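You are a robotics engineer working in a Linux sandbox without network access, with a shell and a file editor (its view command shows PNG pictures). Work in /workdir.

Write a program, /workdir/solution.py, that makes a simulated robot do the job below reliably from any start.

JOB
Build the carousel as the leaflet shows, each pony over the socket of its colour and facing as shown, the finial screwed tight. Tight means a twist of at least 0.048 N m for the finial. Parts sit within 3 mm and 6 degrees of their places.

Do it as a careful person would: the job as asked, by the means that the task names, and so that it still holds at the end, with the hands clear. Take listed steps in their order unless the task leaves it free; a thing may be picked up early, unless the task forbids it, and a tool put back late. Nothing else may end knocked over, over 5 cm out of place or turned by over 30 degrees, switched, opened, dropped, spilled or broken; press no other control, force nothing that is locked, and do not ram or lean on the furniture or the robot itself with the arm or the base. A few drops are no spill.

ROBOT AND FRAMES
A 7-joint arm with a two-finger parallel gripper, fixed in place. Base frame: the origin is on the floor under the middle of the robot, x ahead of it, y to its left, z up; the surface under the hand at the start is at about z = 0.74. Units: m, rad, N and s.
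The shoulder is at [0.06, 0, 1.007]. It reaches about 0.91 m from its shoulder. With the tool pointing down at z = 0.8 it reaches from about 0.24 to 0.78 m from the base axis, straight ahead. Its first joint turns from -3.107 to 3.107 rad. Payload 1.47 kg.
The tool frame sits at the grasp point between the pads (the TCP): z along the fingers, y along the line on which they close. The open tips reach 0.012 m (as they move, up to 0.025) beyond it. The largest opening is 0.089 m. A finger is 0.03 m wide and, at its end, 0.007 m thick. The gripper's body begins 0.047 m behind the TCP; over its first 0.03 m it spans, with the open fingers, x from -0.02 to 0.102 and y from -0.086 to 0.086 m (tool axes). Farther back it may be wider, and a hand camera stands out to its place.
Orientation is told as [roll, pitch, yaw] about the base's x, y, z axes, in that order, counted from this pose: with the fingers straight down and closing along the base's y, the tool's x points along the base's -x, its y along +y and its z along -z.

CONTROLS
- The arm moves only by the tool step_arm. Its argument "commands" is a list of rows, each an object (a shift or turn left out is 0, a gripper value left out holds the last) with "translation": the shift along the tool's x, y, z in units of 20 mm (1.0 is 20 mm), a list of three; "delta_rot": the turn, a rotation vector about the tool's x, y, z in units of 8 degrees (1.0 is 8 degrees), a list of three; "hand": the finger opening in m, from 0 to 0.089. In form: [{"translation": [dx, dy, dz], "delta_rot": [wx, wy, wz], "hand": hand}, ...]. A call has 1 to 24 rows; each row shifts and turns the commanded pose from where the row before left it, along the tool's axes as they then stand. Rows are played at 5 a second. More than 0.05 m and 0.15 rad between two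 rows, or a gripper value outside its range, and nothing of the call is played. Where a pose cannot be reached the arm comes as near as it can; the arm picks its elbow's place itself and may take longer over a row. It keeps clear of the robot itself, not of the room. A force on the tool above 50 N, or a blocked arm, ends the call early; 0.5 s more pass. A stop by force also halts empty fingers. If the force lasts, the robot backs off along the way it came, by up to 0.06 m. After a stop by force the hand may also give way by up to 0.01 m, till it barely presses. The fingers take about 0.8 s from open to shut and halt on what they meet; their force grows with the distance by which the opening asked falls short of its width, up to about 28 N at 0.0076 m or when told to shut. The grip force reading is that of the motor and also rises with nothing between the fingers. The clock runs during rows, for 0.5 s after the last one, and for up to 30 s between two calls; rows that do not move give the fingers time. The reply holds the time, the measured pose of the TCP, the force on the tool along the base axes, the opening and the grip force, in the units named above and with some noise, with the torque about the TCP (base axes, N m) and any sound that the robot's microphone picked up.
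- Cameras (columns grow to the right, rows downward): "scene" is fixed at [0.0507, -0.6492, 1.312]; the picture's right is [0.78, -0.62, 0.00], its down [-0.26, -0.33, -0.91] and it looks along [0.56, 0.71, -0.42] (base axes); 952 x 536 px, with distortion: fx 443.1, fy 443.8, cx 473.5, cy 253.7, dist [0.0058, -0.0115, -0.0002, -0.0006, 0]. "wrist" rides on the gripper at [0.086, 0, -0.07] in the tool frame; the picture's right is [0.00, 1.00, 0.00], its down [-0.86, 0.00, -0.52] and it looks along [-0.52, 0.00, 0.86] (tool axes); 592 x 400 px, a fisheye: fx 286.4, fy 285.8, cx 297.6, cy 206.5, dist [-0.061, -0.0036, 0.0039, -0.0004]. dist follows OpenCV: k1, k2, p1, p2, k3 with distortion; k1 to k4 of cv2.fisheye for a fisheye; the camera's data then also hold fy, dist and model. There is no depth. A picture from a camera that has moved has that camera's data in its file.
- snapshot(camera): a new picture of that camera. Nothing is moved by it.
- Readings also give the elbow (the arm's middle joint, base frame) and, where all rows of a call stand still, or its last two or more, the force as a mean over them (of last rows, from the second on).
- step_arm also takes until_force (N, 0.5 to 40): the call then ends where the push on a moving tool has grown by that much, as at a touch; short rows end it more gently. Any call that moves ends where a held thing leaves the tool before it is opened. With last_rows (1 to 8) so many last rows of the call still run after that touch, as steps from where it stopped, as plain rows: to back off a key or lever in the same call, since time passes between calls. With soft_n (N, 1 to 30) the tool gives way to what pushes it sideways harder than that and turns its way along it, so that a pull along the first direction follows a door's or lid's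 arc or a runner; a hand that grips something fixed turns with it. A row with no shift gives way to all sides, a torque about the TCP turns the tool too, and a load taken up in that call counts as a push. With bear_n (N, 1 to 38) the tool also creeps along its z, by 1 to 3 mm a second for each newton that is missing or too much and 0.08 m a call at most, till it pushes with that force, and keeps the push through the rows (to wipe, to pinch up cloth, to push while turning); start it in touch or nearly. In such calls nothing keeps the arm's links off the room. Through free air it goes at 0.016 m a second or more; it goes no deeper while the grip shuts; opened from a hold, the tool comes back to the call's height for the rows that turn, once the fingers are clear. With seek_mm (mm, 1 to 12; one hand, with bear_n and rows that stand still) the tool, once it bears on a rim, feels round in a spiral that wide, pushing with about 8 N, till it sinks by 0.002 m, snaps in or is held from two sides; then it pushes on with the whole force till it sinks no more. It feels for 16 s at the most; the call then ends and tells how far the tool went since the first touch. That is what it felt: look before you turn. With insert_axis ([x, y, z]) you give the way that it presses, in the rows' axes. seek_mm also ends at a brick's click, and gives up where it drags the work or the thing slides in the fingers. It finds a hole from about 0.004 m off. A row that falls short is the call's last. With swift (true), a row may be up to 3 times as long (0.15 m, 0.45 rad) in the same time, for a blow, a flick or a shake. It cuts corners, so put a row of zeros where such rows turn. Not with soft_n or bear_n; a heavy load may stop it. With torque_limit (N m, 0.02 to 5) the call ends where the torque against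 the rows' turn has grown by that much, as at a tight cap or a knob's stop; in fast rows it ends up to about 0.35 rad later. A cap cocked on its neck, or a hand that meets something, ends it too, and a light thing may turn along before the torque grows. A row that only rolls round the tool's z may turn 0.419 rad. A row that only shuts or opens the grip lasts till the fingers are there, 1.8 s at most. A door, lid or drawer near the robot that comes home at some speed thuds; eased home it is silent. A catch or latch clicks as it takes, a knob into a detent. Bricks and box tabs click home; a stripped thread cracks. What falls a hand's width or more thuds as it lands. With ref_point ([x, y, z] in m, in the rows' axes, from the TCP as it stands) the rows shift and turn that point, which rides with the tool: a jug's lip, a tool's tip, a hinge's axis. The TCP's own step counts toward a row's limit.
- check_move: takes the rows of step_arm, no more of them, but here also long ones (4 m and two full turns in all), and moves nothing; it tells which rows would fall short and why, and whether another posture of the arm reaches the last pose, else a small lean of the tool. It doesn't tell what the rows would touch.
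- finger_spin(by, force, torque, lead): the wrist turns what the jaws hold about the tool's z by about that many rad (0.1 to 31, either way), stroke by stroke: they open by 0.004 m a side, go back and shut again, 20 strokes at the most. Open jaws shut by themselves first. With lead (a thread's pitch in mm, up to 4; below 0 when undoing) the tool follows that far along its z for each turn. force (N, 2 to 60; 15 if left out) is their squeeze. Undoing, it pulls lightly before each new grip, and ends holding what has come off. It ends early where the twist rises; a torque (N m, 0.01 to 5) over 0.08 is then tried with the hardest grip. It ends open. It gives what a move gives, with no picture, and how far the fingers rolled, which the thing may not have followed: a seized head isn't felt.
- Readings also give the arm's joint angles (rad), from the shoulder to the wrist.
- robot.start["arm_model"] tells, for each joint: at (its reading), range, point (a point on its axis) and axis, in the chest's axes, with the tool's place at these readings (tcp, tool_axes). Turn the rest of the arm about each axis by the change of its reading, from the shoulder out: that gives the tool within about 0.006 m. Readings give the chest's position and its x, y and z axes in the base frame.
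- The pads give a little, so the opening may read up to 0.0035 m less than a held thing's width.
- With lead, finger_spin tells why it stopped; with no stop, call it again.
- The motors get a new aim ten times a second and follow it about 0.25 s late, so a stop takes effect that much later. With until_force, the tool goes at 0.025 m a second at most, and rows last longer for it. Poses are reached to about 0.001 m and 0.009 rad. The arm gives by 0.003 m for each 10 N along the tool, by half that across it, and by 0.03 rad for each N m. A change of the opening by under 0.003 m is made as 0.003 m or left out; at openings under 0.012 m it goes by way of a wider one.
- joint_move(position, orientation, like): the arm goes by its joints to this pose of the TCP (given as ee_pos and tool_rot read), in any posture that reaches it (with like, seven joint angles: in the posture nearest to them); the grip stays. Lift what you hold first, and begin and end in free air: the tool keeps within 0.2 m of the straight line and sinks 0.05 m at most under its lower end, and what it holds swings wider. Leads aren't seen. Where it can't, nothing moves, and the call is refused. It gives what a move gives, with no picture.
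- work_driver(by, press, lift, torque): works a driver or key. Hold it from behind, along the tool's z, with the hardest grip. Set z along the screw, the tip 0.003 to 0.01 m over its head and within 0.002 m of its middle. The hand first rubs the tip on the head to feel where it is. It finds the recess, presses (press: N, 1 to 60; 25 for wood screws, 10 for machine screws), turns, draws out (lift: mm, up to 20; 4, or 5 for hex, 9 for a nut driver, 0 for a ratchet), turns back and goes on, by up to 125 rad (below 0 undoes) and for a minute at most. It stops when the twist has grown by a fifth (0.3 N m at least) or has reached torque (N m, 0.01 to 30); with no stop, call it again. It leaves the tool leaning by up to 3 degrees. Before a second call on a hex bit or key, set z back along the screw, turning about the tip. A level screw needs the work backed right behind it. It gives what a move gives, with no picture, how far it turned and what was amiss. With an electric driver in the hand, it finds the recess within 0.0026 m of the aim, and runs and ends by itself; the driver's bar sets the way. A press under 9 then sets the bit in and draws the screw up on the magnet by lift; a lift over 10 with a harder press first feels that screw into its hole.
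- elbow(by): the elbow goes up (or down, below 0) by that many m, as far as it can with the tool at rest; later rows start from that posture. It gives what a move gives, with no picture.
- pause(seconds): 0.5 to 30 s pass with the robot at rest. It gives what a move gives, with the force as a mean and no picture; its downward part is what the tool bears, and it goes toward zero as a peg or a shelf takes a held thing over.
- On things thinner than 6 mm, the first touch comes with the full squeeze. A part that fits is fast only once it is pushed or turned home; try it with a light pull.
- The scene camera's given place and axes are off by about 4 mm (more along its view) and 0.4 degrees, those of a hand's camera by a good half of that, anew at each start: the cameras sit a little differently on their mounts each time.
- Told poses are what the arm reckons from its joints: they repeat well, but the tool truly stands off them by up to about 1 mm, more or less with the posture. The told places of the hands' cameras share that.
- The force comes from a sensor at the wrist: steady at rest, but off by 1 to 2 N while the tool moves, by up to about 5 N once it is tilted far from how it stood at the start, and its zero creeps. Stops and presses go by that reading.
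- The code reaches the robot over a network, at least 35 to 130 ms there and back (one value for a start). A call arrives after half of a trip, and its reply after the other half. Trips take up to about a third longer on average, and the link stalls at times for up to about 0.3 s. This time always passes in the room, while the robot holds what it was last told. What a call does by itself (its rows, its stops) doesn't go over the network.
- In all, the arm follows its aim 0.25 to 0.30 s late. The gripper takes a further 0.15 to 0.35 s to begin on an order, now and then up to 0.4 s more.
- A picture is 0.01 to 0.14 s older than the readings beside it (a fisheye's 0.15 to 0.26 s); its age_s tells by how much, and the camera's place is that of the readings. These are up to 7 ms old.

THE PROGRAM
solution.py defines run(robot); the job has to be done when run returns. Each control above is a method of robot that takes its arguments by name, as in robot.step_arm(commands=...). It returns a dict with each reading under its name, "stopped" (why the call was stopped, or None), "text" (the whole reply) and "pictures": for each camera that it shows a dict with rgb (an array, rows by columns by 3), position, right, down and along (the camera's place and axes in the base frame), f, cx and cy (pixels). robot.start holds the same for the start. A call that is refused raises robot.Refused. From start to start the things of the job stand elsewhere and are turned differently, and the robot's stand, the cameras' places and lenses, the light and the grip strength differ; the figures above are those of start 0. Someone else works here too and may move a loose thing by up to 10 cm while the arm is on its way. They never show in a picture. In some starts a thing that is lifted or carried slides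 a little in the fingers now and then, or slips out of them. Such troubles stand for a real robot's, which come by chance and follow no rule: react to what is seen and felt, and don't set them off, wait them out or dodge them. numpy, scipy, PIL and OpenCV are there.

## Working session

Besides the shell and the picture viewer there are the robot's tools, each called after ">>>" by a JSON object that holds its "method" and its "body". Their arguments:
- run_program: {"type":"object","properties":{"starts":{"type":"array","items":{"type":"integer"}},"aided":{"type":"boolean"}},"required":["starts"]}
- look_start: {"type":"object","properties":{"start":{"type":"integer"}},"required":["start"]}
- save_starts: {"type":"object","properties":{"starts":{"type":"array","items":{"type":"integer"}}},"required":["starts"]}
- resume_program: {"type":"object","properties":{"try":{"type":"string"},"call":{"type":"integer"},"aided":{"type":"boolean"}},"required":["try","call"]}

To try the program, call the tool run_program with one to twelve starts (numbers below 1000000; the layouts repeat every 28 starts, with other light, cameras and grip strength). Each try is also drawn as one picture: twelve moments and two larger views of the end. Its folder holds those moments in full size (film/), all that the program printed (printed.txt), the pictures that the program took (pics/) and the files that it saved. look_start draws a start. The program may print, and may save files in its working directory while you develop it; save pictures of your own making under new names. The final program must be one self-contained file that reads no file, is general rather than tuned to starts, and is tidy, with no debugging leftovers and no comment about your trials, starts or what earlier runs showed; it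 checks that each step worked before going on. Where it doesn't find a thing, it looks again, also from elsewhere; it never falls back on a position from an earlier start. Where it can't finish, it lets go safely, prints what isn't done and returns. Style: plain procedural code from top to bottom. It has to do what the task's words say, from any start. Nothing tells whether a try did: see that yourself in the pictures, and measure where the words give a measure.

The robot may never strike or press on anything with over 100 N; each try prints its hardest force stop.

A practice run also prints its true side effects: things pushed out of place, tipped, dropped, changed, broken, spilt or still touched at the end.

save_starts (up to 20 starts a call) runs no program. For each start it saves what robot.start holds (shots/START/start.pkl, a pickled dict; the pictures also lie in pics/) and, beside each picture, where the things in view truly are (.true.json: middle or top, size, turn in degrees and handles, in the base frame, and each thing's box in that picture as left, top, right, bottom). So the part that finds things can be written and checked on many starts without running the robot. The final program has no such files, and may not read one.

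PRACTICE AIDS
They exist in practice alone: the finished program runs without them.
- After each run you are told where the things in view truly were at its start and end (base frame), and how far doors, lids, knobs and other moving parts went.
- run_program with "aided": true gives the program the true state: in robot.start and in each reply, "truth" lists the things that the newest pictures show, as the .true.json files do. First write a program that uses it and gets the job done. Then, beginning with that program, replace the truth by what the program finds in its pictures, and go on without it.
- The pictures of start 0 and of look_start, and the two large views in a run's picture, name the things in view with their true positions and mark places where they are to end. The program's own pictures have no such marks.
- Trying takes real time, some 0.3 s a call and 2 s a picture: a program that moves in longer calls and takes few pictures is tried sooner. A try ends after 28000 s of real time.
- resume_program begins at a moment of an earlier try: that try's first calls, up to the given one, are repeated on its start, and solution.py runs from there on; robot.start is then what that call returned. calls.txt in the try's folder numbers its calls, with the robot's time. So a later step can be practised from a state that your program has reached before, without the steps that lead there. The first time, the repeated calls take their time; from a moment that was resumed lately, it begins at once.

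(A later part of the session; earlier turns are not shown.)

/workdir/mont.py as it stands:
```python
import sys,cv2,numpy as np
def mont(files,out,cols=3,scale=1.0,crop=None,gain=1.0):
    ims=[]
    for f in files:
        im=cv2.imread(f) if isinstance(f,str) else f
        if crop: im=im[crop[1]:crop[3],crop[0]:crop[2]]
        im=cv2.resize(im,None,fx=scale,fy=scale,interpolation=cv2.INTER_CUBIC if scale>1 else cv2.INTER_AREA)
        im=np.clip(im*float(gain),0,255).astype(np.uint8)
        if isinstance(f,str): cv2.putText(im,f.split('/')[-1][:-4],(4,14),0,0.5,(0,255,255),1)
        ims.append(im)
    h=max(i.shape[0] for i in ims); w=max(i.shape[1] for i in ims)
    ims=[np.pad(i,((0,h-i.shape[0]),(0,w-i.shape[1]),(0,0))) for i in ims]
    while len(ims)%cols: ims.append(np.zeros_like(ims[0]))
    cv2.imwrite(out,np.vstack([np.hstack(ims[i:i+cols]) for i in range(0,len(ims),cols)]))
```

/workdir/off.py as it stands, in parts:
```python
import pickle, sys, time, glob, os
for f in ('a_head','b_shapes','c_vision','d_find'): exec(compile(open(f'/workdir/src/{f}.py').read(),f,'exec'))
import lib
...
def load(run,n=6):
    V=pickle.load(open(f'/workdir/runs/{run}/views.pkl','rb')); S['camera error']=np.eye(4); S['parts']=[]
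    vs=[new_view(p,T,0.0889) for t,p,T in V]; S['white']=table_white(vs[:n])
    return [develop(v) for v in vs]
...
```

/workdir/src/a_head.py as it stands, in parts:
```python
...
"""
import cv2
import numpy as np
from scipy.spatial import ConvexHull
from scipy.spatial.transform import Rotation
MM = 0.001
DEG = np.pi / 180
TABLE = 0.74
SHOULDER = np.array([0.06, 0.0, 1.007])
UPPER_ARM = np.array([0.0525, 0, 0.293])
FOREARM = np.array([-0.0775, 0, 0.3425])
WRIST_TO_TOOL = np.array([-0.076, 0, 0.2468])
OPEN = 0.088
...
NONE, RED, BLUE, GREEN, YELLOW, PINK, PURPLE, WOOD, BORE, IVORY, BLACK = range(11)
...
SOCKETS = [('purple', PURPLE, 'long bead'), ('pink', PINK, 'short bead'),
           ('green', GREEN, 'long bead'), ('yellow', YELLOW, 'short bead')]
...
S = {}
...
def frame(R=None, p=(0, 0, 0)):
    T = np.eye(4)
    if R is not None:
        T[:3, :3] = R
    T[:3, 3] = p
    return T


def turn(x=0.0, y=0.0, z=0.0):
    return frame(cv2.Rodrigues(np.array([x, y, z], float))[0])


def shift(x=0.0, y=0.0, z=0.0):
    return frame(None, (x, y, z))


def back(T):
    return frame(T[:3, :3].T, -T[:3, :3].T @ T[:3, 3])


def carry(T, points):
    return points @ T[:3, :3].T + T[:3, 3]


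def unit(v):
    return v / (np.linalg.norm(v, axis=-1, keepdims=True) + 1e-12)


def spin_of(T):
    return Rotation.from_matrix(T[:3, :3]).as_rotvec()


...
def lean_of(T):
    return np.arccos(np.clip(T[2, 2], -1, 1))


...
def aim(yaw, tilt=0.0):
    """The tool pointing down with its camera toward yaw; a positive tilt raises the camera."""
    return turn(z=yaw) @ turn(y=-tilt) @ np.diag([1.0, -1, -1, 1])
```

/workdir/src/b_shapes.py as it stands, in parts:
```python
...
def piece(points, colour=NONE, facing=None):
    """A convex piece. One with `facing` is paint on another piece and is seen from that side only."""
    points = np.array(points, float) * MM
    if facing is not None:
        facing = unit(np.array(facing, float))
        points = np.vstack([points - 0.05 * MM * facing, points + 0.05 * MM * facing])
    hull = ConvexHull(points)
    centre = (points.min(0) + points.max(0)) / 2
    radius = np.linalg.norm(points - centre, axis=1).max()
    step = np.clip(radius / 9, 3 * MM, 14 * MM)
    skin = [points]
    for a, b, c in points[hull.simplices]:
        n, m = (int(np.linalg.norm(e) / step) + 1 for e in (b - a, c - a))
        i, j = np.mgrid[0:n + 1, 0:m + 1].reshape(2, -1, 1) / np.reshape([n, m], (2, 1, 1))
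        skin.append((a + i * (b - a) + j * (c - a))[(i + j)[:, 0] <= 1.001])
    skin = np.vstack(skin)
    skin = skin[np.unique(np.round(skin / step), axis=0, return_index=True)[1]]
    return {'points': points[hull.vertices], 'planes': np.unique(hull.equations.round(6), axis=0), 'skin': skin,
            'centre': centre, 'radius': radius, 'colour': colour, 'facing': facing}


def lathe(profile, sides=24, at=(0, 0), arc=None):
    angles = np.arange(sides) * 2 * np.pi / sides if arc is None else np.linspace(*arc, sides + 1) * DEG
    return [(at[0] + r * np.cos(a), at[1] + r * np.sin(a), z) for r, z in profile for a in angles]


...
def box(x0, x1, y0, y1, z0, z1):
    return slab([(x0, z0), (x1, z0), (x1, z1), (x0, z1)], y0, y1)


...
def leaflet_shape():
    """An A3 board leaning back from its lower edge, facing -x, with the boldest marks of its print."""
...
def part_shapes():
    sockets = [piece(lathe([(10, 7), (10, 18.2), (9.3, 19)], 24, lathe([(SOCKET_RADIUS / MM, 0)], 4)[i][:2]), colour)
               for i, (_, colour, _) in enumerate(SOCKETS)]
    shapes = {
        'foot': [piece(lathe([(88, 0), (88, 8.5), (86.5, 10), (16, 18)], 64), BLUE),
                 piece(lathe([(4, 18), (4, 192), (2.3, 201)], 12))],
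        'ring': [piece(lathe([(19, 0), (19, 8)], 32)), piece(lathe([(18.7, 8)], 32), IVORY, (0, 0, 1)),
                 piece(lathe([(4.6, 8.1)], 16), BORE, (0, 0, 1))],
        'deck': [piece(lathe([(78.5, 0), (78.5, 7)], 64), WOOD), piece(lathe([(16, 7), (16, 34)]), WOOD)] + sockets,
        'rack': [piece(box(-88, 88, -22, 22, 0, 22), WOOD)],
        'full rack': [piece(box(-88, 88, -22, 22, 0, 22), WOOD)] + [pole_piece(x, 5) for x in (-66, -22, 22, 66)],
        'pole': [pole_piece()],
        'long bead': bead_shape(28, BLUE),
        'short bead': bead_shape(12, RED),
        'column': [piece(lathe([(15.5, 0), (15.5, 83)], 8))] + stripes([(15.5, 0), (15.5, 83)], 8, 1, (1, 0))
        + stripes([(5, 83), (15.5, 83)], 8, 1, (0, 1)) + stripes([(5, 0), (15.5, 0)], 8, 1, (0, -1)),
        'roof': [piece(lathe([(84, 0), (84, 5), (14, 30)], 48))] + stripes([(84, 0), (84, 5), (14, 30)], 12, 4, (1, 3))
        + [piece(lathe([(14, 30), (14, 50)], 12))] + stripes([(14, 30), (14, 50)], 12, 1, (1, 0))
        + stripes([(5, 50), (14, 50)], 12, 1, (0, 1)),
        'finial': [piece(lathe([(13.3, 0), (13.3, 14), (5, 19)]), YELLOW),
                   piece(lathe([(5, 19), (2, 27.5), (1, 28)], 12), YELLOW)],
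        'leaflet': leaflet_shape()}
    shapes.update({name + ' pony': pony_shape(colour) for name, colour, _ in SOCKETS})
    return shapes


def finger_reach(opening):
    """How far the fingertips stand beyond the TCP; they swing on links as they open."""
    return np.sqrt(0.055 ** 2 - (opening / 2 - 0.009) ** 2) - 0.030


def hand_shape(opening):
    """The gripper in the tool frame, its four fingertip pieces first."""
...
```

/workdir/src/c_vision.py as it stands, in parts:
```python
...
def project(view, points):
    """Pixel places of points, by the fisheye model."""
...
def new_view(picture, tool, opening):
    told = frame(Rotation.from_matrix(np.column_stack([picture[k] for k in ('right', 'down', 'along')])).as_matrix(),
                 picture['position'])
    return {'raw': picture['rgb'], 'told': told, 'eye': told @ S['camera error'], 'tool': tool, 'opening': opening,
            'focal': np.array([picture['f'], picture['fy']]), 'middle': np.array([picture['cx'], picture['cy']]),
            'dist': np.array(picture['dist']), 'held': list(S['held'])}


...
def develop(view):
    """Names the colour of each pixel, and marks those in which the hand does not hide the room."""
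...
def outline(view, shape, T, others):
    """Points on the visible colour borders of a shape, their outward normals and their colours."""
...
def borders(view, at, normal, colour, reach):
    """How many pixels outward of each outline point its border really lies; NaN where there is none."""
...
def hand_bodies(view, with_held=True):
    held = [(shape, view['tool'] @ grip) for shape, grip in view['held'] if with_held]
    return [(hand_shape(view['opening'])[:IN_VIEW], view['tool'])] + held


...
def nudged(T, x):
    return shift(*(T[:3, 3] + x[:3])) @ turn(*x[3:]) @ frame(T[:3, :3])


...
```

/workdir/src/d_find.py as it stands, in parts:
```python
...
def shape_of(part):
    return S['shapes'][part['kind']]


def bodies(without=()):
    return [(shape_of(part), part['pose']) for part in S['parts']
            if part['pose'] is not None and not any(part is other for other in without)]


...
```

View /workdir/v/a.png

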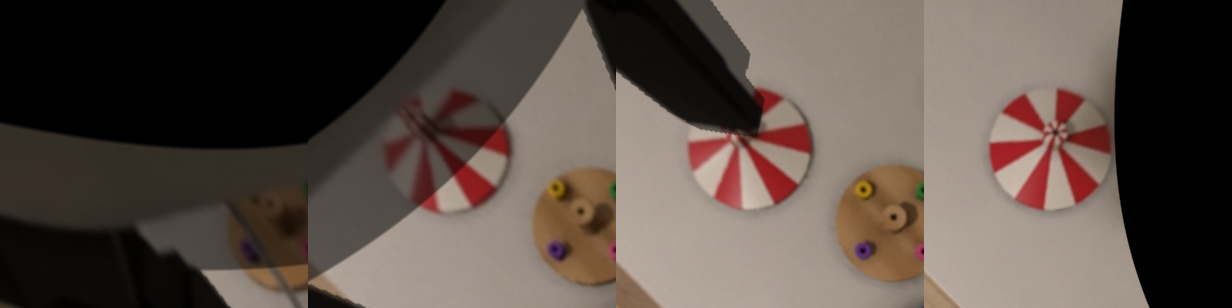

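```bash
cd /workdir && cat > src/e_move.py <<'E'


# ---------------------------------------------------------------- moving

def about(axis, angles):
    return Rotation.from_rotvec(np.outer(angles, np.eye(3)[axis])).as_matrix()


def forward(q):
    """Tool poses, elbows and wrists for rows of joint angles, the third joint being kept at zero."""
    upper = about(2, q[:, 0]) @ about(1, q[:, 1])
    fore = upper @ about(1, q[:, 3])
    hand = fore @ about(2, q[:, 4]) @ about(1, q[:, 5])
    elbow = SHOULDER + upper @ UPPER_ARM
    wrist = elbow + fore @ FOREARM
    T = np.tile(np.eye(4), (len(q), 1, 1))
    T[:, :3, :3] = hand @ about(2, q[:, 6] + np.pi)
    T[:, :3, 3] = wrist + hand @ WRIST_TO_TOOL
    return T, elbow, wrist


def inverse(poses):
    """Joint angles for tool poses, and their strain: 0 is easy, and from 1 on a pose is out of reach."""
    T = np.array(poses)
    a, b = np.linalg.norm(UPPER_ARM), np.linalg.norm(FOREARM)
    bend_a, bend_b = np.arctan2(UPPER_ARM[0], UPPER_ARM[2]), np.arctan2(FOREARM[0], FOREARM[2])
    R = T[:, :3, :3] * [-1, -1, 1]
    flange = T[:, :3, 3] - WRIST_TO_TOOL[2] * R[:, :, 2] - SHOULDER
    q, wrist = np.zeros((len(T), 7)), flange
    for _ in range(16):
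        span = np.linalg.norm(wrist, axis=1)
        d = np.clip(span, 0.1, a + b - 1e-4)
        q[:, 0] = np.arctan2(wrist[:, 1], wrist[:, 0])
        q[:, 1] = np.arccos(wrist[:, 2] / span) - np.arccos((a * a + d * d - b * b) / (2 * a * d)) - bend_a
        q[:, 3] = np.arccos((d * d - a * a - b * b) / (2 * a * b)) + bend_a - bend_b
        M = (about(2, q[:, 0]) @ about(1, q[:, 1] + q[:, 3])).transpose(0, 2, 1) @ R
        q[:, 4] = np.arctan2(M[:, 1, 2], M[:, 0, 2])
        q[:, 5] = np.arccos(np.clip(M[:, 2, 2], -1, 1))
        q[:, 6] = np.arctan2(M[:, 2, 1], -M[:, 2, 0])
        link = R[:, :, 0] * np.cos(q[:, 6:]) - R[:, :, 1] * np.sin(q[:, 6:])
        wrist, before = flange - WRIST_TO_TOOL[0] * link, wrist
    strains = [(span - 0.58) / 0.058, (0.3 - span) / 0.07, (0.26 - np.hypot(wrist[:, 0], wrist[:, 1])) / 0.1,
               (np.abs(q[:, 6]) - 2.4) / 0.5, (0.7 - q[:, 5]) / 0.35, (q[:, 5] - 2.3) / 0.4,
               (np.abs(q[:, 4]) - 1.2) / 0.6, (np.abs(q[:, 0]) - 2.4) / 0.4,
               np.linalg.norm(wrist - before, axis=1) / MM]
    return q, np.max(strains, 0)


def room(without=()):
    """Points on the surfaces of all known things, and of the robot's own stand."""
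    things = bodies(without) + [(S['shapes']['stand'], shift(*SHOULDER))]
    return np.vstack([carry(T, p['skin']) for shape, T in things for p in shape if p['facing'] is None])


def clearance(shape, T, points):
    """How far a shape stays from the points, up to 3 cm."""
    local = carry(back(T), points[np.abs(points - T[:3, 3]).max(1) < 0.36])
    least = 0.03
    for p in shape:
        if p['facing'] is None:
            offset = local - p['centre']
            near = local[np.einsum('ij,ij->i', offset, offset) < (p['radius'] + least) ** 2]
            least = (near @ p['planes'][:, :3].T + p['planes'][:, 3]).max(1).min(initial=least)
    return least


def height_of(shape, T):
    """How far a shape's lowest point is above the table."""
    return min(carry(T, p['points'])[:, 2].min() for p in shape) - TABLE


def leeway(T, points):
    """How far the hand and what it holds would be from the table and the points, with the tool at T."""
    moving = [(hand_shape(S['opening']), T)] + [(shape, T @ grip) for shape, grip in S['held']]
    return min(min(clearance(shape, at, points), height_of(shape, at)) for shape, at in moving)


def forearm_clear(q, points):
    _, elbow, wrist = forward(q)
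    tall = points[points[:, 2] > wrist[:, 2].min() - 0.08]
    centres = np.vstack([wrist + t * (elbow - wrist) for t in (0, 0.2, 0.4, 0.6)])
    tall = tall[np.linalg.norm(tall[:, :2] - SHOULDER[:2], axis=1) > 0.12]
    return centres[:, 2].min() > TABLE + 0.08 and (not len(tall) or cdist(centres, tall).min() > 0.08)


def heard(reply):
    """Takes in the readings of a move, and tells whether it ran to its end."""
    S['now'], S['opening'] = reply, reply['grip_width']
    S['tool'] = frame(Rotation.from_euler('xyz', reply['tool_rot']).as_matrix() * [-1, 1, -1], reply['ee_pos'])
    if reply.get('stopped'):
        S['aim'] = S['tool']
    return not reply.get('stopped')


def between(A, B, step=0.04):
    """Evenly spaced poses on the straight way from A to B, ending with B."""
    D = back(A) @ B
    spin = spin_of(D)
    count = int(max(np.linalg.norm(D[:3, 3]) / step, np.linalg.norm(spin) / 0.14)) + 1
    return [A @ shift(*D[:3, 3] * t) @ turn(*spin * t) for t in np.arange(1, count + 1) / count]


def follow(poses, step=0.04, **options):
    """Moves the tool along straight lines through the poses, and tells whether it got to the end."""
    way = [S['aim']]
    for T in poses:
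        way += between(way[-1], T, step)
    moves = [back(A) @ B for A, B in zip(way, way[1:])]
    rows = [{'translation': (D[:3, 3] / 0.02).tolist(), 'delta_rot': (spin_of(D) / (8 * DEG)).tolist()} for D in moves]
    S['aim'] = way[-1]
    return all(heard(S['robot'].step_arm(commands=rows[i:i + 24], **options)) for i in range(0, len(rows), 24))


def set_fingers(opening):
    heard(S['robot'].step_arm(commands=[{'hand': float(np.clip(opening, 0, OPEN))}]))


def settle(T):
    """Puts the arm, which is at or near T, into the posture that all planning counts on."""
    angles = Rotation.from_matrix(T[:3, :3] * [-1, 1, -1]).as_euler('xyz')
    S['aim'] = T
    return heard(S['robot'].joint_move(position=T[:3, 3].tolist(), orientation=angles.tolist(),
                                       like=inverse([T])[0][0].tolist()))


def raised(T, height):
    """The pose lifted to a height, and drawn toward the robot as far as its reach demands."""
    inward = unit(np.append(SHOULDER[:2] - T[:2, 3], 0))
    lift = max(height - T[2, 3], 0)
    poses = [shift(*inward * d + (0, 0, lift)) @ T for d in np.arange(0, 1.5 * lift + 1e-9, 0.01)]
    return poses[np.argmax(inverse(poses)[1] < 0.95)]


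def route(goal):
    """The lowest way to the goal that is clear: up, across by the joints, and down. None if there is none."""
    points = room()
    least = [min(leeway(T, points) - 3 * MM, 15 * MM) for T in (S['aim'], goal)]
    low = min(S['aim'][2, 3], goal[2, 3])
    for height in [low, *np.arange(low + 0.025, 1.22, 0.025)]:
        start, end = raised(S['aim'], height), raised(goal, height)
        q = inverse([start, end])[0]
        count = int(np.abs((q[1] - q[0]) * [1.3, 1.5, 1, 1.3, 1, 1, 1]).max() / 0.11) + 1
        fine = list(forward(np.linspace(*q, 3 * count + 1))[0])
        up, down = between(S['aim'], start, 0.015), between(end, goal, 0.015)
        q, strain = inverse(up + fine + down)
        needs = [max(least) if count > 2 else min(least)] * len(fine) + [least[0]] * len(up) + [least[1]] * len(down)
        if (strain[len(up):].max() < 1.3 and forearm_clear(q, points)
                and all(leeway(T, points) > need for T, need in zip(fine + up + down, needs))):
            return [start] + fine[3:-1:3] + [end]
    return None


def travel(goal):
    way = route(goal)
    if way is None:
        raise RuntimeError('no clear way')
    if not (follow(way) and settle(way[-1]) and (np.allclose(way[-1], goal) or follow([goal]))):
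        raise RuntimeError('stopped on the way')


def look():
    heard(S['robot'].pause(seconds=0.5))
    view = new_view(S['robot'].snapshot(camera='wrist')['pictures']['wrist'], S['tool'], S['opening'])
    return develop(view) if 'white' in S else view
E
sed -i 's/^from scipy.spatial import ConvexHull/from scipy.spatial import ConvexHull\nfrom scipy.spatial.distance import cdist/' src/a_head.py
python3 - <<'E'
s=open('/workdir/src/b_shapes.py').read()
s=s.replace("        'leaflet': leaflet_shape()}","        'leaflet': leaflet_shape(),\n        'stand': [piece(lathe([(85, -280), (85, 70)], 12))]}")
s=s.replace("step = np.clip(radius / 9, 3 * MM, 14 * MM)","step = np.clip(radius / 12, 3 * MM, 6 * MM) if radius < 0.12 else 14 * MM")
s=s.replace("'rack': [piece(box(-88, 88, -22, 22, 0, 22), WOOD)]","'rack': [piece(box(-82, 82, -20, 20, 0, 22), WOOD)]").replace("[piece(box(-88, 88, -22, 22, 0, 22), WOOD)] + [pole","[piece(box(-82, 82, -20, 20, 0, 22), WOOD)] + [pole")
open('/workdir/src/b_shapes.py','w').write(s)
E
cat > fitshape.py <<'E'
# dev: refine shape parameters on calibrated views
from scipy.optimize import least_squares
def detect(view,shape,T,others,reach=3):
    at,n,c=outline(view,shape,T,others)
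    if not len(at): return np.zeros((0,2)),np.zeros((0,2)),c
    off=borders(view,at,n,c,reach); ok=np.isfinite(off)
    px=np.linalg.norm(at-view['eye'][:3,3],axis=1,keepdims=True)/view['focal'][0]
    uv=project(view,at); d=project(view,at+n*px)-uv
    return (uv+d*off[:,None])[ok],unit(d)[ok],c[ok]
def sil(view,shape,T):
    out=[]
    for p in shape:
        if p['colour']==NONE: continue
        eye=view['eye'][:3,3]; P=carry(T,p['points']); al=unit(P.mean(0)-eye); ac=unit(np.cross(al,(.31,.83,.46)))
        fl=(P-eye)@np.column_stack([ac,np.cross(al,ac)])/((P-eye)@al)[:,None]
        l=cv2.convexHull(fl.astype(np.float32),returnPoints=False)[:,0]; A=P[l]; B=np.roll(A,-1,0)
        k=6 if len(A)<20 else 1
        Q=(A[:,None]+(B-A)[:,None]*np.arange(k)[None,:,None]/k).reshape(-1,3); a=project(view,Q); b=np.roll(a,-1,0)
        n=unit((b-a)[:,::-1]*(1,-1)); n*=np.sign(((a-a.mean(0))*n).sum())
        out.append(np.column_stack([a,b,n,np.full(len(a),p['colour'])]))
    return np.vstack(out)
def resid(view,shape,T,det):
    uv,d,c=det
    if not len(uv): return np.zeros(0)
    s=sil(view,shape,T); a,b,n=s[:,:2],s[:,2:4],s[:,4:6]; e=b-a
    t=np.clip(((uv[:,None]-a)*e).sum(2)/((e*e).sum(1)+1e-9),0,1); r=uv[:,None]-a-t[...,None]*e
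    D=np.linalg.norm(r,axis=2)+10*(d@n.T<0.6)+10*(c[:,None]!=s[:,6]); j=D.argmin(1)
    return (r[np.arange(len(uv)),j]*n[j]).sum(1)
def fast_piece(points,colour=NONE,facing=None): return {'points':np.array(points,float)*MM,'colour':colour}
def refine(build,p0,insts,prior=2.0,rounds=3,free=(0,1,5)):
    """insts: list of [pose, views, others]; returns params, edge bias px"""
    global piece
    p=np.array(p0,float); bias=0.0; real=piece
    for r in range(rounds):
        shape=build(p); dets=[[detect(v,shape,T,o+hand_bodies(v,False),4 if r==0 else 2) for v in vs] for T,vs,o in insts]
        def pose(i,x):
            m=np.zeros(6); m[list(free)]=x[len(p)+1+len(free)*i:][:len(free)]*np.array([MM,MM,MM,.02,.02,.02])[list(free)]; return nudged(insts[i][0],m)
        def f(x):
            sh=build(x[:len(p)])
            return np.concatenate([resid(v,sh,pose(i,x),d)-x[len(p)] for i,(T,vs,o) in enumerate(insts) for v,d in zip(vs,dets[i])]+[(x[:len(p)]-p0)/prior,x[len(p):len(p)+1]*3,x[len(p)+1:]*.05])
        piece=fast_piece
        x0=np.r_[p,bias,np.zeros(len(free)*len(insts))]
        res=least_squares(lambda y:f(y-100),x0+100,loss='soft_l1',f_scale=0.5,diff_step=2e-4,max_nfev=8); x=res.x-100
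        piece=real
        for i in range(len(insts)): insts[i][0]=pose(i,x)
        p,bias=x[:len(p)],x[len(p)]
    return p,bias,np.median(np.abs(res.fun))
E
```

```text
(no output)
```

```bash
cd /workdir && cat > src/f_grip.py <<'E'


# ---------------------------------------------------------------- choosing a grip

def family(kind):
    return kind.split()[-1] if kind.endswith('pony') else kind


def holds(kind, upright):
    """Ways to have a part between the pads, as (cost, tool pose in the part's frame, width), best first."""
    found = []
    for extra, width, (low, high), heights, across in GRIPS[family(kind)]:
        width, reach = width * MM, finger_reach(width * MM - MM)
        axis = np.column_stack([np.zeros((int(high - low), 2)), np.arange(low, high) + 0.5]) * MM
        tilts = range(-60, 61, 5) if upright else [a * s for a in range(25, 66, 5) for s in (-1, 1)]
        for tilt, side, depth, height in product(tilts, (-9, -5, 0, 5, 9), (12, 8, 5, 2.5), heights):
            G = shift(z=height * MM) @ aim(0, tilt * DEG) @ shift(side * MM, 0, depth * MM - reach)
            x, _, z = carry(back(G), axis).T
            inside = np.minimum(np.minimum(reach - z, z - reach + 0.036), 0.015 - np.abs(x))
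            touch = np.clip(np.minimum(inside, (0.026 - np.abs(x) + reach - z - 0.014) / 1.4) / (2 * MM), 0, 1).sum()
            if touch > 2:
                cost = extra + abs(tilt) * (0.5 if tilt > 0 else 0.7) + abs(side) + 200 / touch
                found.append((cost + 0.2 * abs(height - heights[0]), across @ G, width))
    return sorted(found, key=lambda hold: hold[0])


def stance(poses, lift, hands, points):
    """The easiest of these tool poses that leaves the hand room to come and go from above, and its cost."""
    poses = [T for T in poses if T[2, 2] < -0.45 and abs(T[2, 1]) < 0.15]
    if not poses:
        return np.inf, None
    q, strain = inverse(poses + [shift(z=lift) @ T for T in poses])
    strain = np.maximum(strain.reshape(2, -1).max(0), 0)
    costs = 25 * strain ** 2 + np.abs(q[:len(poses), 6]) + 4 * np.abs(q[:len(poses), 4])
    best = np.inf, None
    for i in np.argsort(costs):
        if strain[i] < 1 and costs[i] < best[0]:
            gap = 0.03
            for hand, T in [(hand, poses[i]) for hand in hands] + [(hands[0], shift(z=lift * t) @ poses[i])
                                                                   for t in (0.25, 0.6, 1)]:
                gap = min(gap, clearance(hand, T, points)) if gap > MARGIN else gap
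            if gap > MARGIN and forearm_clear(q[i:i + 1], points):
                best = min(best, (costs[i] + 0.08 / gap, poses[i]), key=lambda option: option[0])
    return best


def choose_grip(part, seats, lift, any_spin):
    """Tool poses for taking a part and for setting it on one of the seats, the width, and the part's pose."""
    kind, shape = part['kind'], shape_of(part)
    spins = [turn(z=a * DEG) for a in SPINS.get(family(kind), range(0, 360, 15))]
    upright = lean_of(part['pose']) < 20 * DEG
    poses = [part['pose']]
    if not upright and kind in TWO_ENDED:
        poses.append(part['pose'] @ shift(z=TWO_ENDED[kind] * MM) @ turn(*np.pi * unit(np.array([1, np.tan(np.pi / 8), 0]))))
    points = room(without=[part])
    own = np.vstack([p['skin'] for p in shape if p['facing'] is None])
    spike = carry(back(seats[0]), points)
    spike = spike[(np.hypot(spike[:, 0], spike[:, 1]) < 11 * MM) & (len(seats) == 1)]
    rise = max(carry(part['pose'], own)[:, 2].max() - TABLE if kind == 'pole' else 0, 0.05) * 0.6 + 0.02
    best = np.inf, None
    for cost, G, width in holds(kind, upright):
        if cost > best[0] - 5:
            break
        shut, ajar, wide = (hand_shape(width + extra) for extra in (-MM, RELEASE, APPROACH))
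        takes = [(P, P @ spin @ G) for P in poses for spin in spins]
        takes = [(P, T) for P, T in takes if T[2, 2] < -0.45 and abs(T[2, 1]) < 0.15]
        takes = [(P, T) for P, T in takes[:1] * upright or takes if height_of(shut, T) > TIP_GAP] and takes
        if not takes or clearance(shut[2:], G, own) < 1.5 * MM or clearance(ajar[:2], G, own) < 2 * MM \
                or min(clearance(hand, G, spike) for hand in (shut[2:], ajar)) < MARGIN:
            continue
        taking, take = stance([T for _, T in takes if upright or height_of(shut, T) > TIP_GAP], rise, [wide, shut], points)
        if cost + taking > best[0]:
            continue
        goals = [seat @ spin @ G for seat in seats for spin in spins] if any_spin else \
            [seat @ back(part['pose']) @ take for seat in seats]
        setting, goal = stance([T for T in goals if height_of(shut, T) > TIP_GAP], lift, [ajar], points)
        if cost + taking + setting < best[0]:
            best = cost + taking + setting, (take, goal, width, rise, next(P for P, T in takes if T is take))
    return best[1]
E
python3 - <<'E'
s=open('/workdir/src/a_head.py').read()
s=s.replace("import cv2\n","from itertools import product\n\nimport cv2\n")
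open('/workdir/src/a_head.py','w').write(s)
E
```

```text
(no output)
```

```bash
cd /workdir && cat > src/f_grip.py <<'E'


# ---------------------------------------------------------------- choosing a grip

def family(kind):
    return 'pony' if kind.endswith('pony') else kind


def holds(kind, upright, final):
    """Ways to have a part between the pads, as (cost, tool pose in the part's frame, width), best first."""
    width, low, high, heights = GRIPS[family(kind)]
    ways = [(0, width, np.eye(4))]
    if family(kind) == 'pony':
        ways += [(0, width, turn(z=np.pi))]
        ways += [(30, 53, shift(-4 * MM) @ turn(z=a * DEG)) for a in (-90, 90) if not final]
    tilts = [a for a in range(-60, 61, 5) if upright or abs(a) > 25]
    sides = (-9, -5, 0, 5, 9)
    if kind == 'finial' and final:
        tilts, sides = [0], [0]
    axis = np.outer(np.arange(low, high, 0.5) + 0.25, (0, 0, MM))
    found = []
    for (extra, width, way), tilt, side, depth, height in product(ways, tilts, sides, (12, 8, 5, 3), heights):
        reach = finger_reach((width - 1) * MM) / MM
        G = shift(z=height * MM) @ aim(0, tilt * DEG) @ shift(side * MM, 0, (depth - reach) * MM)
        x, _, z = carry(back(G), axis).T / MM
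        inside = np.min([reach - z, 36 - reach + z, 15 - np.abs(x), (11 - np.abs(x) + 0.8 * (reach - z)) / 1.3], 0)
        touch = np.clip(inside / 2, 0, 1).sum() / 2
        if touch > 2:
            cost = extra + max(0.5 * tilt, -0.7 * tilt) + abs(side) + 200 / touch + 0.2 * abs(height - heights[0])
            found.append((cost, way @ G, width * MM))
    return sorted(found, key=lambda hold: hold[0])


def stance(poses, lift, hands, points):
    """Which of these tool poses is easiest and leaves the hand room to come and go from above, and its cost."""
    poses = np.array(poses)
    corners = np.vstack([p['points'] for p in hands[-1]])
    lowest = (poses[:, 2, :3] @ corners.T).min(1) + poses[:, 2, 3] - TABLE
    usable = np.flatnonzero((poses[:, 2, 2] < -0.45) & (np.abs(poses[:, 2, 1]) < 0.15) & (lowest > TIP_GAP))
    best = np.inf, None
    if len(usable):
        q, strain = inverse([*poses[usable], *(shift(z=lift) @ poses[usable])])
        strain = np.maximum(strain.reshape(2, -1).max(0), 0)
        costs = 25 * strain ** 2 + np.abs(q[:len(usable), 6]) + 4 * np.abs(q[:len(usable), 4])
        for i in np.argsort(costs):
            if strain[i] < 1 and costs[i] + 3 < best[0]:
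                T, gap = poses[usable[i]], 0.03
                for hand, height in [(hand, 0) for hand in hands] + [(hands[0], lift * t) for t in (0.25, 0.6, 1)]:
                    if gap > MARGIN:
                        gap = min(gap, clearance(hand, shift(z=height) @ T, points))
                if gap > MARGIN and costs[i] + 0.08 / gap < best[0] and forearm_clear(q[i:i + 1], points):
                    best = costs[i] + 0.08 / gap, usable[i]
    return best


def choose_grip(part, seats, lift, final):
    """The tool's poses for taking a part and for setting it on one of the seats, or None if there are none."""
    kind, P = part['kind'], part['pose']
    spins = [turn(z=a * DEG) for a in SPINS.get(family(kind), range(0, 360, 15))]
    upright = lean_of(P) < 20 * DEG
    ends = [P]
    if kind in LENGTHS and not upright:
        ends.append(P @ shift(z=LENGTHS[kind] * MM) @ turn(np.pi * np.cos(np.pi / 8), np.pi * np.sin(np.pi / 8)))
    points = room(without=[part])
    own = np.vstack([p['skin'] for p in shape_of(part) if p['facing'] is None])
    spike = carry(back(seats[0]), points)
    spike = spike[(np.hypot(spike[:, 0], spike[:, 1]) < 11 * MM) & (spike[:, 2] > 0) & final]
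    best = np.inf, None
    for cost, G, width in holds(kind, upright, final):
        if cost + 6 > best[0]:
            break
        shut, ajar, wide = (hand_shape(width + extra) for extra in (-MM, RELEASE, APPROACH))
        if clearance(shut[2:], G, spike) < MARGIN or clearance(shut[2:] + ajar[:2], G, own) < 1.5 * MM:
            continue
        takes = [end @ spin @ G for end in ends for spin in spins]
        taking, i = stance(takes, RISE, [wide, shut], points)
        if cost + taking + 3 < best[0]:
            goals = [seat @ spin @ G for seat in seats for spin in spins]
            setting, j = stance(goals, lift, [ajar], points)
            if cost + taking + setting < best[0]:
                best = cost + taking + setting, {'take': takes[i], 'goal': goals[j], 'width': width,
                                                 'pose': ends[i // len(spins)], 'seat': seats[j // len(spins)]}
    return best[1]
E
python3 - <<'E'
s=open('/workdir/src/a_head.py').read()
s=s.replace("S = {}\n",'''# In mm: the width that the pads close on, the heights between which a part is that wide, and where to aim.
GRIPS = {'ring': (38, 0, 8, (7, 6, 5, 4)), 'deck': (32, 8, 34, (26, 23)), 'pole': (8, 4, 100, (88, 78)),
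         'long bead': (19, 1, 27, (20, 16)), 'short bead': (19, 1, 11, (11, 9, 7)), 'pony': (16, 13, 31, (26, 23)),
         'column': (29, 0, 83, (70, 60)), 'roof': (27, 31, 50, (45, 43)), 'finial': (26, 0, 14, (11, 8))}
SPINS = {'pony': [0], 'column': np.arange(22.5, 360, 45), 'roof': range(15, 360, 30)}
LENGTHS = {'pole': 104, 'long bead': 28, 'short bead': 12, 'column': 83}
APPROACH, RELEASE = 18 * MM, 9 * MM  # how much wider than a part the fingers open
MARGIN, TIP_GAP, RISE = 3 * MM, 1.2 * MM, 60 * MM

S = {}
''')
open('/workdir/src/a_head.py','w').write(s)
E
sed -i "s/for f in ('a_head','b_shapes','c_vision','d_find')/for f in ('a_head','b_shapes','c_vision','d_find','e_move','f_grip')/" off.py
cat > t3.py <<'E'
exec(open('off.py').read())
def world(s):
    parts,_=pickle.load(open(f'runs/007_start{s}/w.pkl','rb')); rack=[p for p in parts if p['kind']=='full rack'][0]; rack['kind']='rack'
    parts+=[{'kind':'pole','pose':rack['pose']@shift(x*MM,0,5*MM)} for x in (-66,-22,22,66)]; S['parts']=parts
for s in (0,9):
    world(s); get=lambda k:[p for p in S['parts'] if p['kind']==k and 'on' not in p][0]
    F=get('foot')['pose']; out=[]
    def do(kind,seat,lift):
        p=get(kind); t0=time.time(); pl=choose_grip(p,[seat],lift+.012,True); p['on']=1
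        if pl is None: out.append(f'{kind} NONE r={np.hypot(*(p["pose"][:2,3]-SHOULDER[:2])):.2f} {time.time()-t0:.0f}s'); p['pose']=seat; return seat
        g=back(pl['take'])@pl['pose']; p['pose']=pl['goal']@g; q,st=inverse([pl['take'],pl['goal']])
        out.append('%s t%.0f org(%.0f,%.0f) j7 %.1f %.1f st %.1f %.1f %.1fs'%(kind,np.degrees(np.arcsin(pl['goal'][2,0])),g[0,3]/MM,g[2,3]/MM,*q[:,6],*st,time.time()-t0)); return p['pose']
    do('ring',F@shift(z=.018),.183); D=do('deck',F@shift(z=.026),.175)
    so=[D@turn(z=i*np.pi/2)@shift(.056) for i in range(4)]
    for i in range(4): do('pole',so[i]@shift(z=.006),.015)
    for i in range(4): do(SOCKETS[i][2],so[i]@shift(z=.019),.091)
    for i in range(4): h=LENGTHS[SOCKETS[i][2]]*MM; do(SOCKETS[i][0]+' pony',so[i]@shift(z=.006+h)@turn(z=np.pi/2),.091-h)
    do('column',F@shift(z=.06),.141); do('roof',F@shift(z=.143),.058); do('finial',F@shift(z=.193),.01)
    print(s,' | '.join(out))
E
python3 t3.py
```

```text
0 ring t-35 org(12,25) j7 -0.9 0.2 st 0.0 0.0 2.3s | deck t-40 org(17,33) j7 -1.1 -0.1 st 0.0 0.0 4.6s | pole t-0 org(0,101) j7 0.9 0.3 st 0.0 0.0 1.7s | pole t0 org(0,101) j7 0.9 -0.1 st 0.0 0.0 1.6s | pole t-0 org(0,91) j7 1.0 0.5 st 0.0 0.0 1.3s | pole t0 org(-0,91) j7 0.0 -0.2 st 0.0 0.0 0.3s | long bead t-30 org(10,34) j7 0.7 0.0 st 0.1 0.0 28.9s | short bead t-30 org(9,28) j7 0.6 -0.0 st 0.0 0.0 9.0s | long bead t30 org(-10,34) j7 2.1 2.4 st 0.0 0.1 30.0s | short bead t-30 org(9,28) j7 -0.1 0.6 st 0.0 0.0 8.1s | purple pony NONE r=0.76 2s | pink pony t-15 org(-2,45) j7 0.4 0.7 st 0.0 0.0 9.2s | green pony t-15 org(-3,44) j7 -1.8 -0.4 st 0.5 0.0 11.4s | yellow pony t-15 org(-3,42) j7 0.3 -1.8 st 0.4 0.7 6.3s | column t-30 org(30,72) j7 -0.4 -0.3 st 0.0 0.0 8.6s | roof t-0 org(0,56) j7 -0.0 0.1 st 0.3 0.0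 0.6s | finial t-0 org(0,30) j7 0.1 0.1 st 0.4 0.0 0.9s
9 ring t-35 org(12,25) j7 -0.2 0.6 st 0.0 0.0 1.5s | deck t-40 org(17,33) j7 -1.5 0.7 st 0.2 0.0 4.2s | pole t15 org(-23,98) j7 -0.4 1.4 st 0.0 0.0 9.8s | pole t10 org(-15,99) j7 -0.3 -0.8 st 0.0 0.1 9.4s | pole t10 org(-15,99) j7 -0.2 -2.1 st 0.0 0.0 10.5s | pole t10 org(-14,90) j7 -0.1 1.6 st 0.0 0.0 2.6s | long bead t30 org(-10,34) j7 -2.4 2.4 st 0.0 0.0 23.0s | short bead t35 org(-10,27) j7 1.8 -2.4 st 0.0 0.1 9.0s | long bead t30 org(-8,36) j7 0.2 -2.1 st 0.9 0.0 8.6s | short bead t-30 org(9,28) j7 -0.0 -0.8 st 0.0 0.0 6.4s | purple pony t25 org(-10,43) j7 -2.3 2.5 st 0.0 0.1 14.8s | pink pony NONE r=0.80 3s | green pony t20 org(-4,41) j7 2.0 -1.6 st 0.3 0.0 11.4s | yellow pony t20 org(-9,46) j7 0.3 -2.7 st 0.3 0.6 3.2s | column t30 org(-30,69) j7 1.8 2.2 st 0.0 0.0 8.6s | roof t-0 org(0,56) j7 0.0 0.2 st 0.0 0.0 0.3s | finial t-0 org(0,30) j7 -0.1 -0.0 st 0.6 0.0 0.8s
```

```bash
cd /workdir && python3 - <<'E'
s=open('src/f_grip.py').read()
old=s[s.index("def stance("):s.index("def choose_grip(")]
new='''def hand_gap(hand, T, points):
    """The hand's clearance, in which the slim fingertips may come nearer than the rest."""
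    return min(2.5 * clearance(hand[:2], T, points), clearance(hand[2:], T, points), AMPLE)


def stance(poses, lift, hands, points, ample):
    """Which of these tool poses is easiest and leaves the hand room to come and go from above, and its cost."""
    poses = np.array(poses)
    corners = np.vstack([p['points'] for p in hands[-1]])
    lowest = (poses[:, 2, :3] @ corners.T).min(1) + poses[:, 2, 3] - TABLE
    usable = np.flatnonzero((poses[:, 2, 2] < -0.45) & (np.abs(poses[:, 2, 1]) < 0.15) & (lowest > TIP_GAP))
    best = np.inf, None
    if len(usable):
        q, strain = inverse([*poses[usable], *(shift(z=lift) @ poses[usable])])
        strain = np.maximum(strain.reshape(2, -1).max(0), 0)
        costs = 25 * strain ** 2 + np.abs(q[:len(usable), 6]) + 4 * np.abs(q[:len(usable), 4])
        for i in np.argsort(costs):
            gap, cost = ample, costs[i] if strain[i] < 1 else np.inf
            for hand, height in [(hand, 0) for hand in hands] + [(hands[0], lift * t) for t in (0.25, 0.6, 1)]:
                if cost < best[0] - 1:
                    gap = min(gap, hand_gap(hand, shift(z=height) @ poses[usable[i]], points))
                    cost = costs[i] + 0.15 / gap - 0.15 / ample if gap > MARGIN else np.inf
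            if cost < best[0] - 1 and forearm_clear(q[i:i + 1], points):
                best = cost, usable[i]
    return best


'''
s=s.replace(old,new)
old=s[s.index("    best = np.inf, None\n    for cost, G"):]
new='''    options = []
    for cost, G, width in holds(kind, upright, final):
        shut, ajar = hand_shape(width - MM), hand_shape(width + RELEASE)
        gap = min(hand_gap(ajar, G, spike), AMPLE) if cost < 140 else 0
        if gap > MARGIN and clearance(shut[2:] + ajar[:2], G, own) > 1.5 * MM:
            options.append((cost + 0.15 / gap, gap, G, width))
    best, tried = (np.inf, None), {}
    for cost, gap, G, width in sorted(options, key=lambda option: option[0]):
        direction = tuple(G[:3, 1:3].round(2).flat)
        if cost > best[0] - 3 or tried.get(direction, 0) > 2:
            continue
        shut, ajar, wide = (hand_shape(width + extra) for extra in (-MM, RELEASE, APPROACH))
        takes = [end @ spin @ G for end in ends for spin in spins]
        if not any(T[2, 2] < -0.45 and height_of(shut, T) > TIP_GAP for T in takes[:1 if upright else None]):
            continue
        tried[direction] = tried.get(direction, 0) + 1
        taking, i = stance(takes, RISE, [wide, shut], points, AMPLE)
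        if cost + taking < best[0]:
            goals = [seat @ spin @ G for seat in seats for spin in spins]
            setting, j = stance(goals, lift, [ajar], points, gap)
            if cost + taking + setting < best[0]:
                best = cost + taking + setting, {'take': takes[i], 'goal': goals[j], 'width': width,
                                                 'pose': ends[i // len(spins)], 'seat': seats[j // len(spins)]}
    return best[1]
'''
s=s.replace(old,new)
open('src/f_grip.py','w').write(s)
s=open('src/a_head.py').read()
s=s.replace("MARGIN, TIP_GAP, RISE = 3 * MM, 1.2 * MM, 60 * MM","MARGIN, AMPLE, TIP_GAP, RISE = 4 * MM, 16 * MM, 1.2 * MM, 60 * MM")
open('src/a_head.py','w').write(s)
E
python3 t3.py
```

```text
0 ring t-40 org(12,25) j7 0.8 -0.5 st 0.0 0.0 0.8s | deck t-40 org(17,37) j7 -1.1 -0.1 st 0.0 0.0 0.6s | pole t0 org(-0,91) j7 0.6 -1.8 st 0.0 0.0 0.6s | pole t-0 org(0,91) j7 0.7 2.0 st 0.0 0.0 0.5s | pole t-0 org(0,91) j7 0.7 0.5 st 0.0 0.0 0.5s | pole t0 org(-0,91) j7 0.0 -0.2 st 0.0 0.0 0.4s | long bead t-35 org(9,30) j7 0.6 0.0 st 0.0 0.0 1.7s | short bead t35 org(-10,27) j7 -2.4 2.4 st 0.0 0.0 1.0s | long bead t30 org(-8,34) j7 2.1 2.4 st 0.0 0.1 2.2s | short bead t-35 org(10,27) j7 -0.1 0.5 st 0.0 0.0 1.0s | purple pony NONE r=0.76 2s | pink pony NONE r=0.39 2s | green pony NONE r=0.56 3s | yellow pony NONE r=0.27 2s | column t35 org(-34,69) j7 2.4 2.0 st 0.0 0.0 1.2s | roof t-0 org(0,56) j7 -0.0 0.1 st 0.3 0.0 0.7s | finial t-0 org(-0,28) j7 0.1 0.1 st 0.5 0.0 0.3s
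9 ring t-40 org(12,25) j7 -0.1 0.7 st 0.0 0.0 0.7s | deck t-40 org(17,37) j7 -1.5 0.7 st 0.2 0.0 0.6s | pole t15 org(-23,98) j7 -0.4 1.4 st 0.0 0.0 1.1s | pole t10 org(-15,99) j7 -0.3 -0.8 st 0.0 0.1 1.0s | pole t10 org(-15,99) j7 -0.2 -2.1 st 0.0 0.0 1.3s | pole t5 org(-7,90) j7 -0.1 1.5 st 0.1 0.0 0.8s | long bead t35 org(-11,29) j7 -2.4 2.3 st 0.1 0.0 1.0s | short bead t35 org(-10,27) j7 1.8 -2.4 st 0.0 0.1 1.3s | long bead t35 org(-11,29) j7 -0.4 -2.2 st 0.9 0.0 1.1s | short bead t-35 org(10,27) j7 -0.0 -0.8 st 0.0 0.0 1.1s | purple pony t25 org(-11,41) j7 -2.3 2.5 st 0.0 0.1 3.2s | pink pony NONE r=0.80 2s | green pony t25 org(-11,37) j7 2.1 -1.7 st 0.4 0.0 2.8s | yellow pony NONE r=0.76 2s | column t35 org(-34,71) j7 1.9 2.2 st 0.0 0.0 1.0s | roof t-0 org(0,56) j7 0.0 0.2 st 0.0 0.0 0.7s | finial t-0 org(0,28) j7 -0.1 0.2 st 0.6 0.0 0.2s
```

```bash
cd /workdir && python3 - <<'E'
s=open('src/f_grip.py').read()
old=s[s.index("def holds("):s.index("def hand_gap(")]
new='''def holds(kind, upright, final):
    """Ways to have a part between the pads, as (cost, tool pose in the part's frame, width), best first."""
    width, low, high, heights = GRIPS[family(kind)]
    line = np.outer(np.arange(low, high, 0.5) + 0.25, (0, 0, MM))
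    tilts = [a for a in range(-60, 61, 5) if upright or abs(a) > 25]
    sides, depths = (-9, -5, 0, 5, 9), (12, 8, 5, 3)
    if kind == 'finial' and final:
        tilts, sides = [0], [0]
    ways = [(0, width, line, product([0], heights, [0], tilts, sides, depths))]
    if family(kind) == 'pony':
        flank = np.vstack([p['skin'][p['skin'][:, 1] > 7.9 * MM] for p in S['shapes'][kind] if p['colour']])
        ways = [(0, 16, flank, product((-12, 0, 12, 18, 24), (24, 30, 36, 42), (0, 180), tilts[::1], [0], [12]))]
        if not final:
            ways.append((30, width, line, product([-4], heights, (-90, 90), tilts, sides, depths)))
    found = []
    for extra, width, contact, choices in ways:
        reach = finger_reach((width - 1) * MM) / MM
        for ahead, height, yaw, tilt, side, depth in choices:
            G = shift(ahead * MM, 0, height * MM) @ aim(yaw * DEG, tilt * DEG) @ shift(side * MM, 0, (depth - reach) * MM)
            x, _, z = carry(back(G), contact).T / MM
            inside = np.min([reach - z, 36 - reach + z, 15 - np.abs(x), (11 - np.abs(x) + 0.8 * (reach - z)) / 1.3], 0)
            touch = np.clip(inside / 2, 0, 1).sum() / 2
            if touch > 2:
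                cost = extra + max(0.5 * tilt, -0.7 * tilt) + abs(side) + 200 / touch + 0.2 * abs(ahead)
                found.append((cost + 0.2 * abs(height - heights[0]), G, width * MM))
    return found


'''.replace("tilts[::1]","tilts")
s=s.replace(old,new).replace(", width), best first.",", width).")
s=s.replace("< 11 * MM) & (spike[:, 2] > 0) & final]","< (0.011 if len(spins) > 1 else 0.11)) & (spike[:, 2] > 0) & final]")
open('src/f_grip.py','w').write(s)
s=open('src/a_head.py').read()
s=s.replace("'pony': (16, 13, 31, (26, 23))","'pony': (53, 13, 31, (26, 21, 17))")
open('src/a_head.py','w').write(s)
E
python3 t3.py | tr '|' '\n' | grep pony
```

```text
 purple pony NONE r=0.76 1s 
 pink pony t5 org(20,57) j7 0.8 1.1 st 0.8 0.1 1.1s 
 green pony t10 org(17,53) j7 -2.4 -0.8 st 0.0 0.5 1.1s 
 yellow pony t-15 org(-2,51) j7 0.4 -1.8 st 0.4 0.6 1.5s 
 purple pony t10 org(17,53) j7 1.9 -1.3 st 0.4 0.1 0.8s 
 pink pony NONE r=0.80 1s 
 green pony t10 org(17,53) j7 -1.6 2.2 st 0.0 0.0 0.9s 
 yellow pony t15 org(2,51) j7 0.3 -2.7 st 0.5 0.6 1.4s 
```

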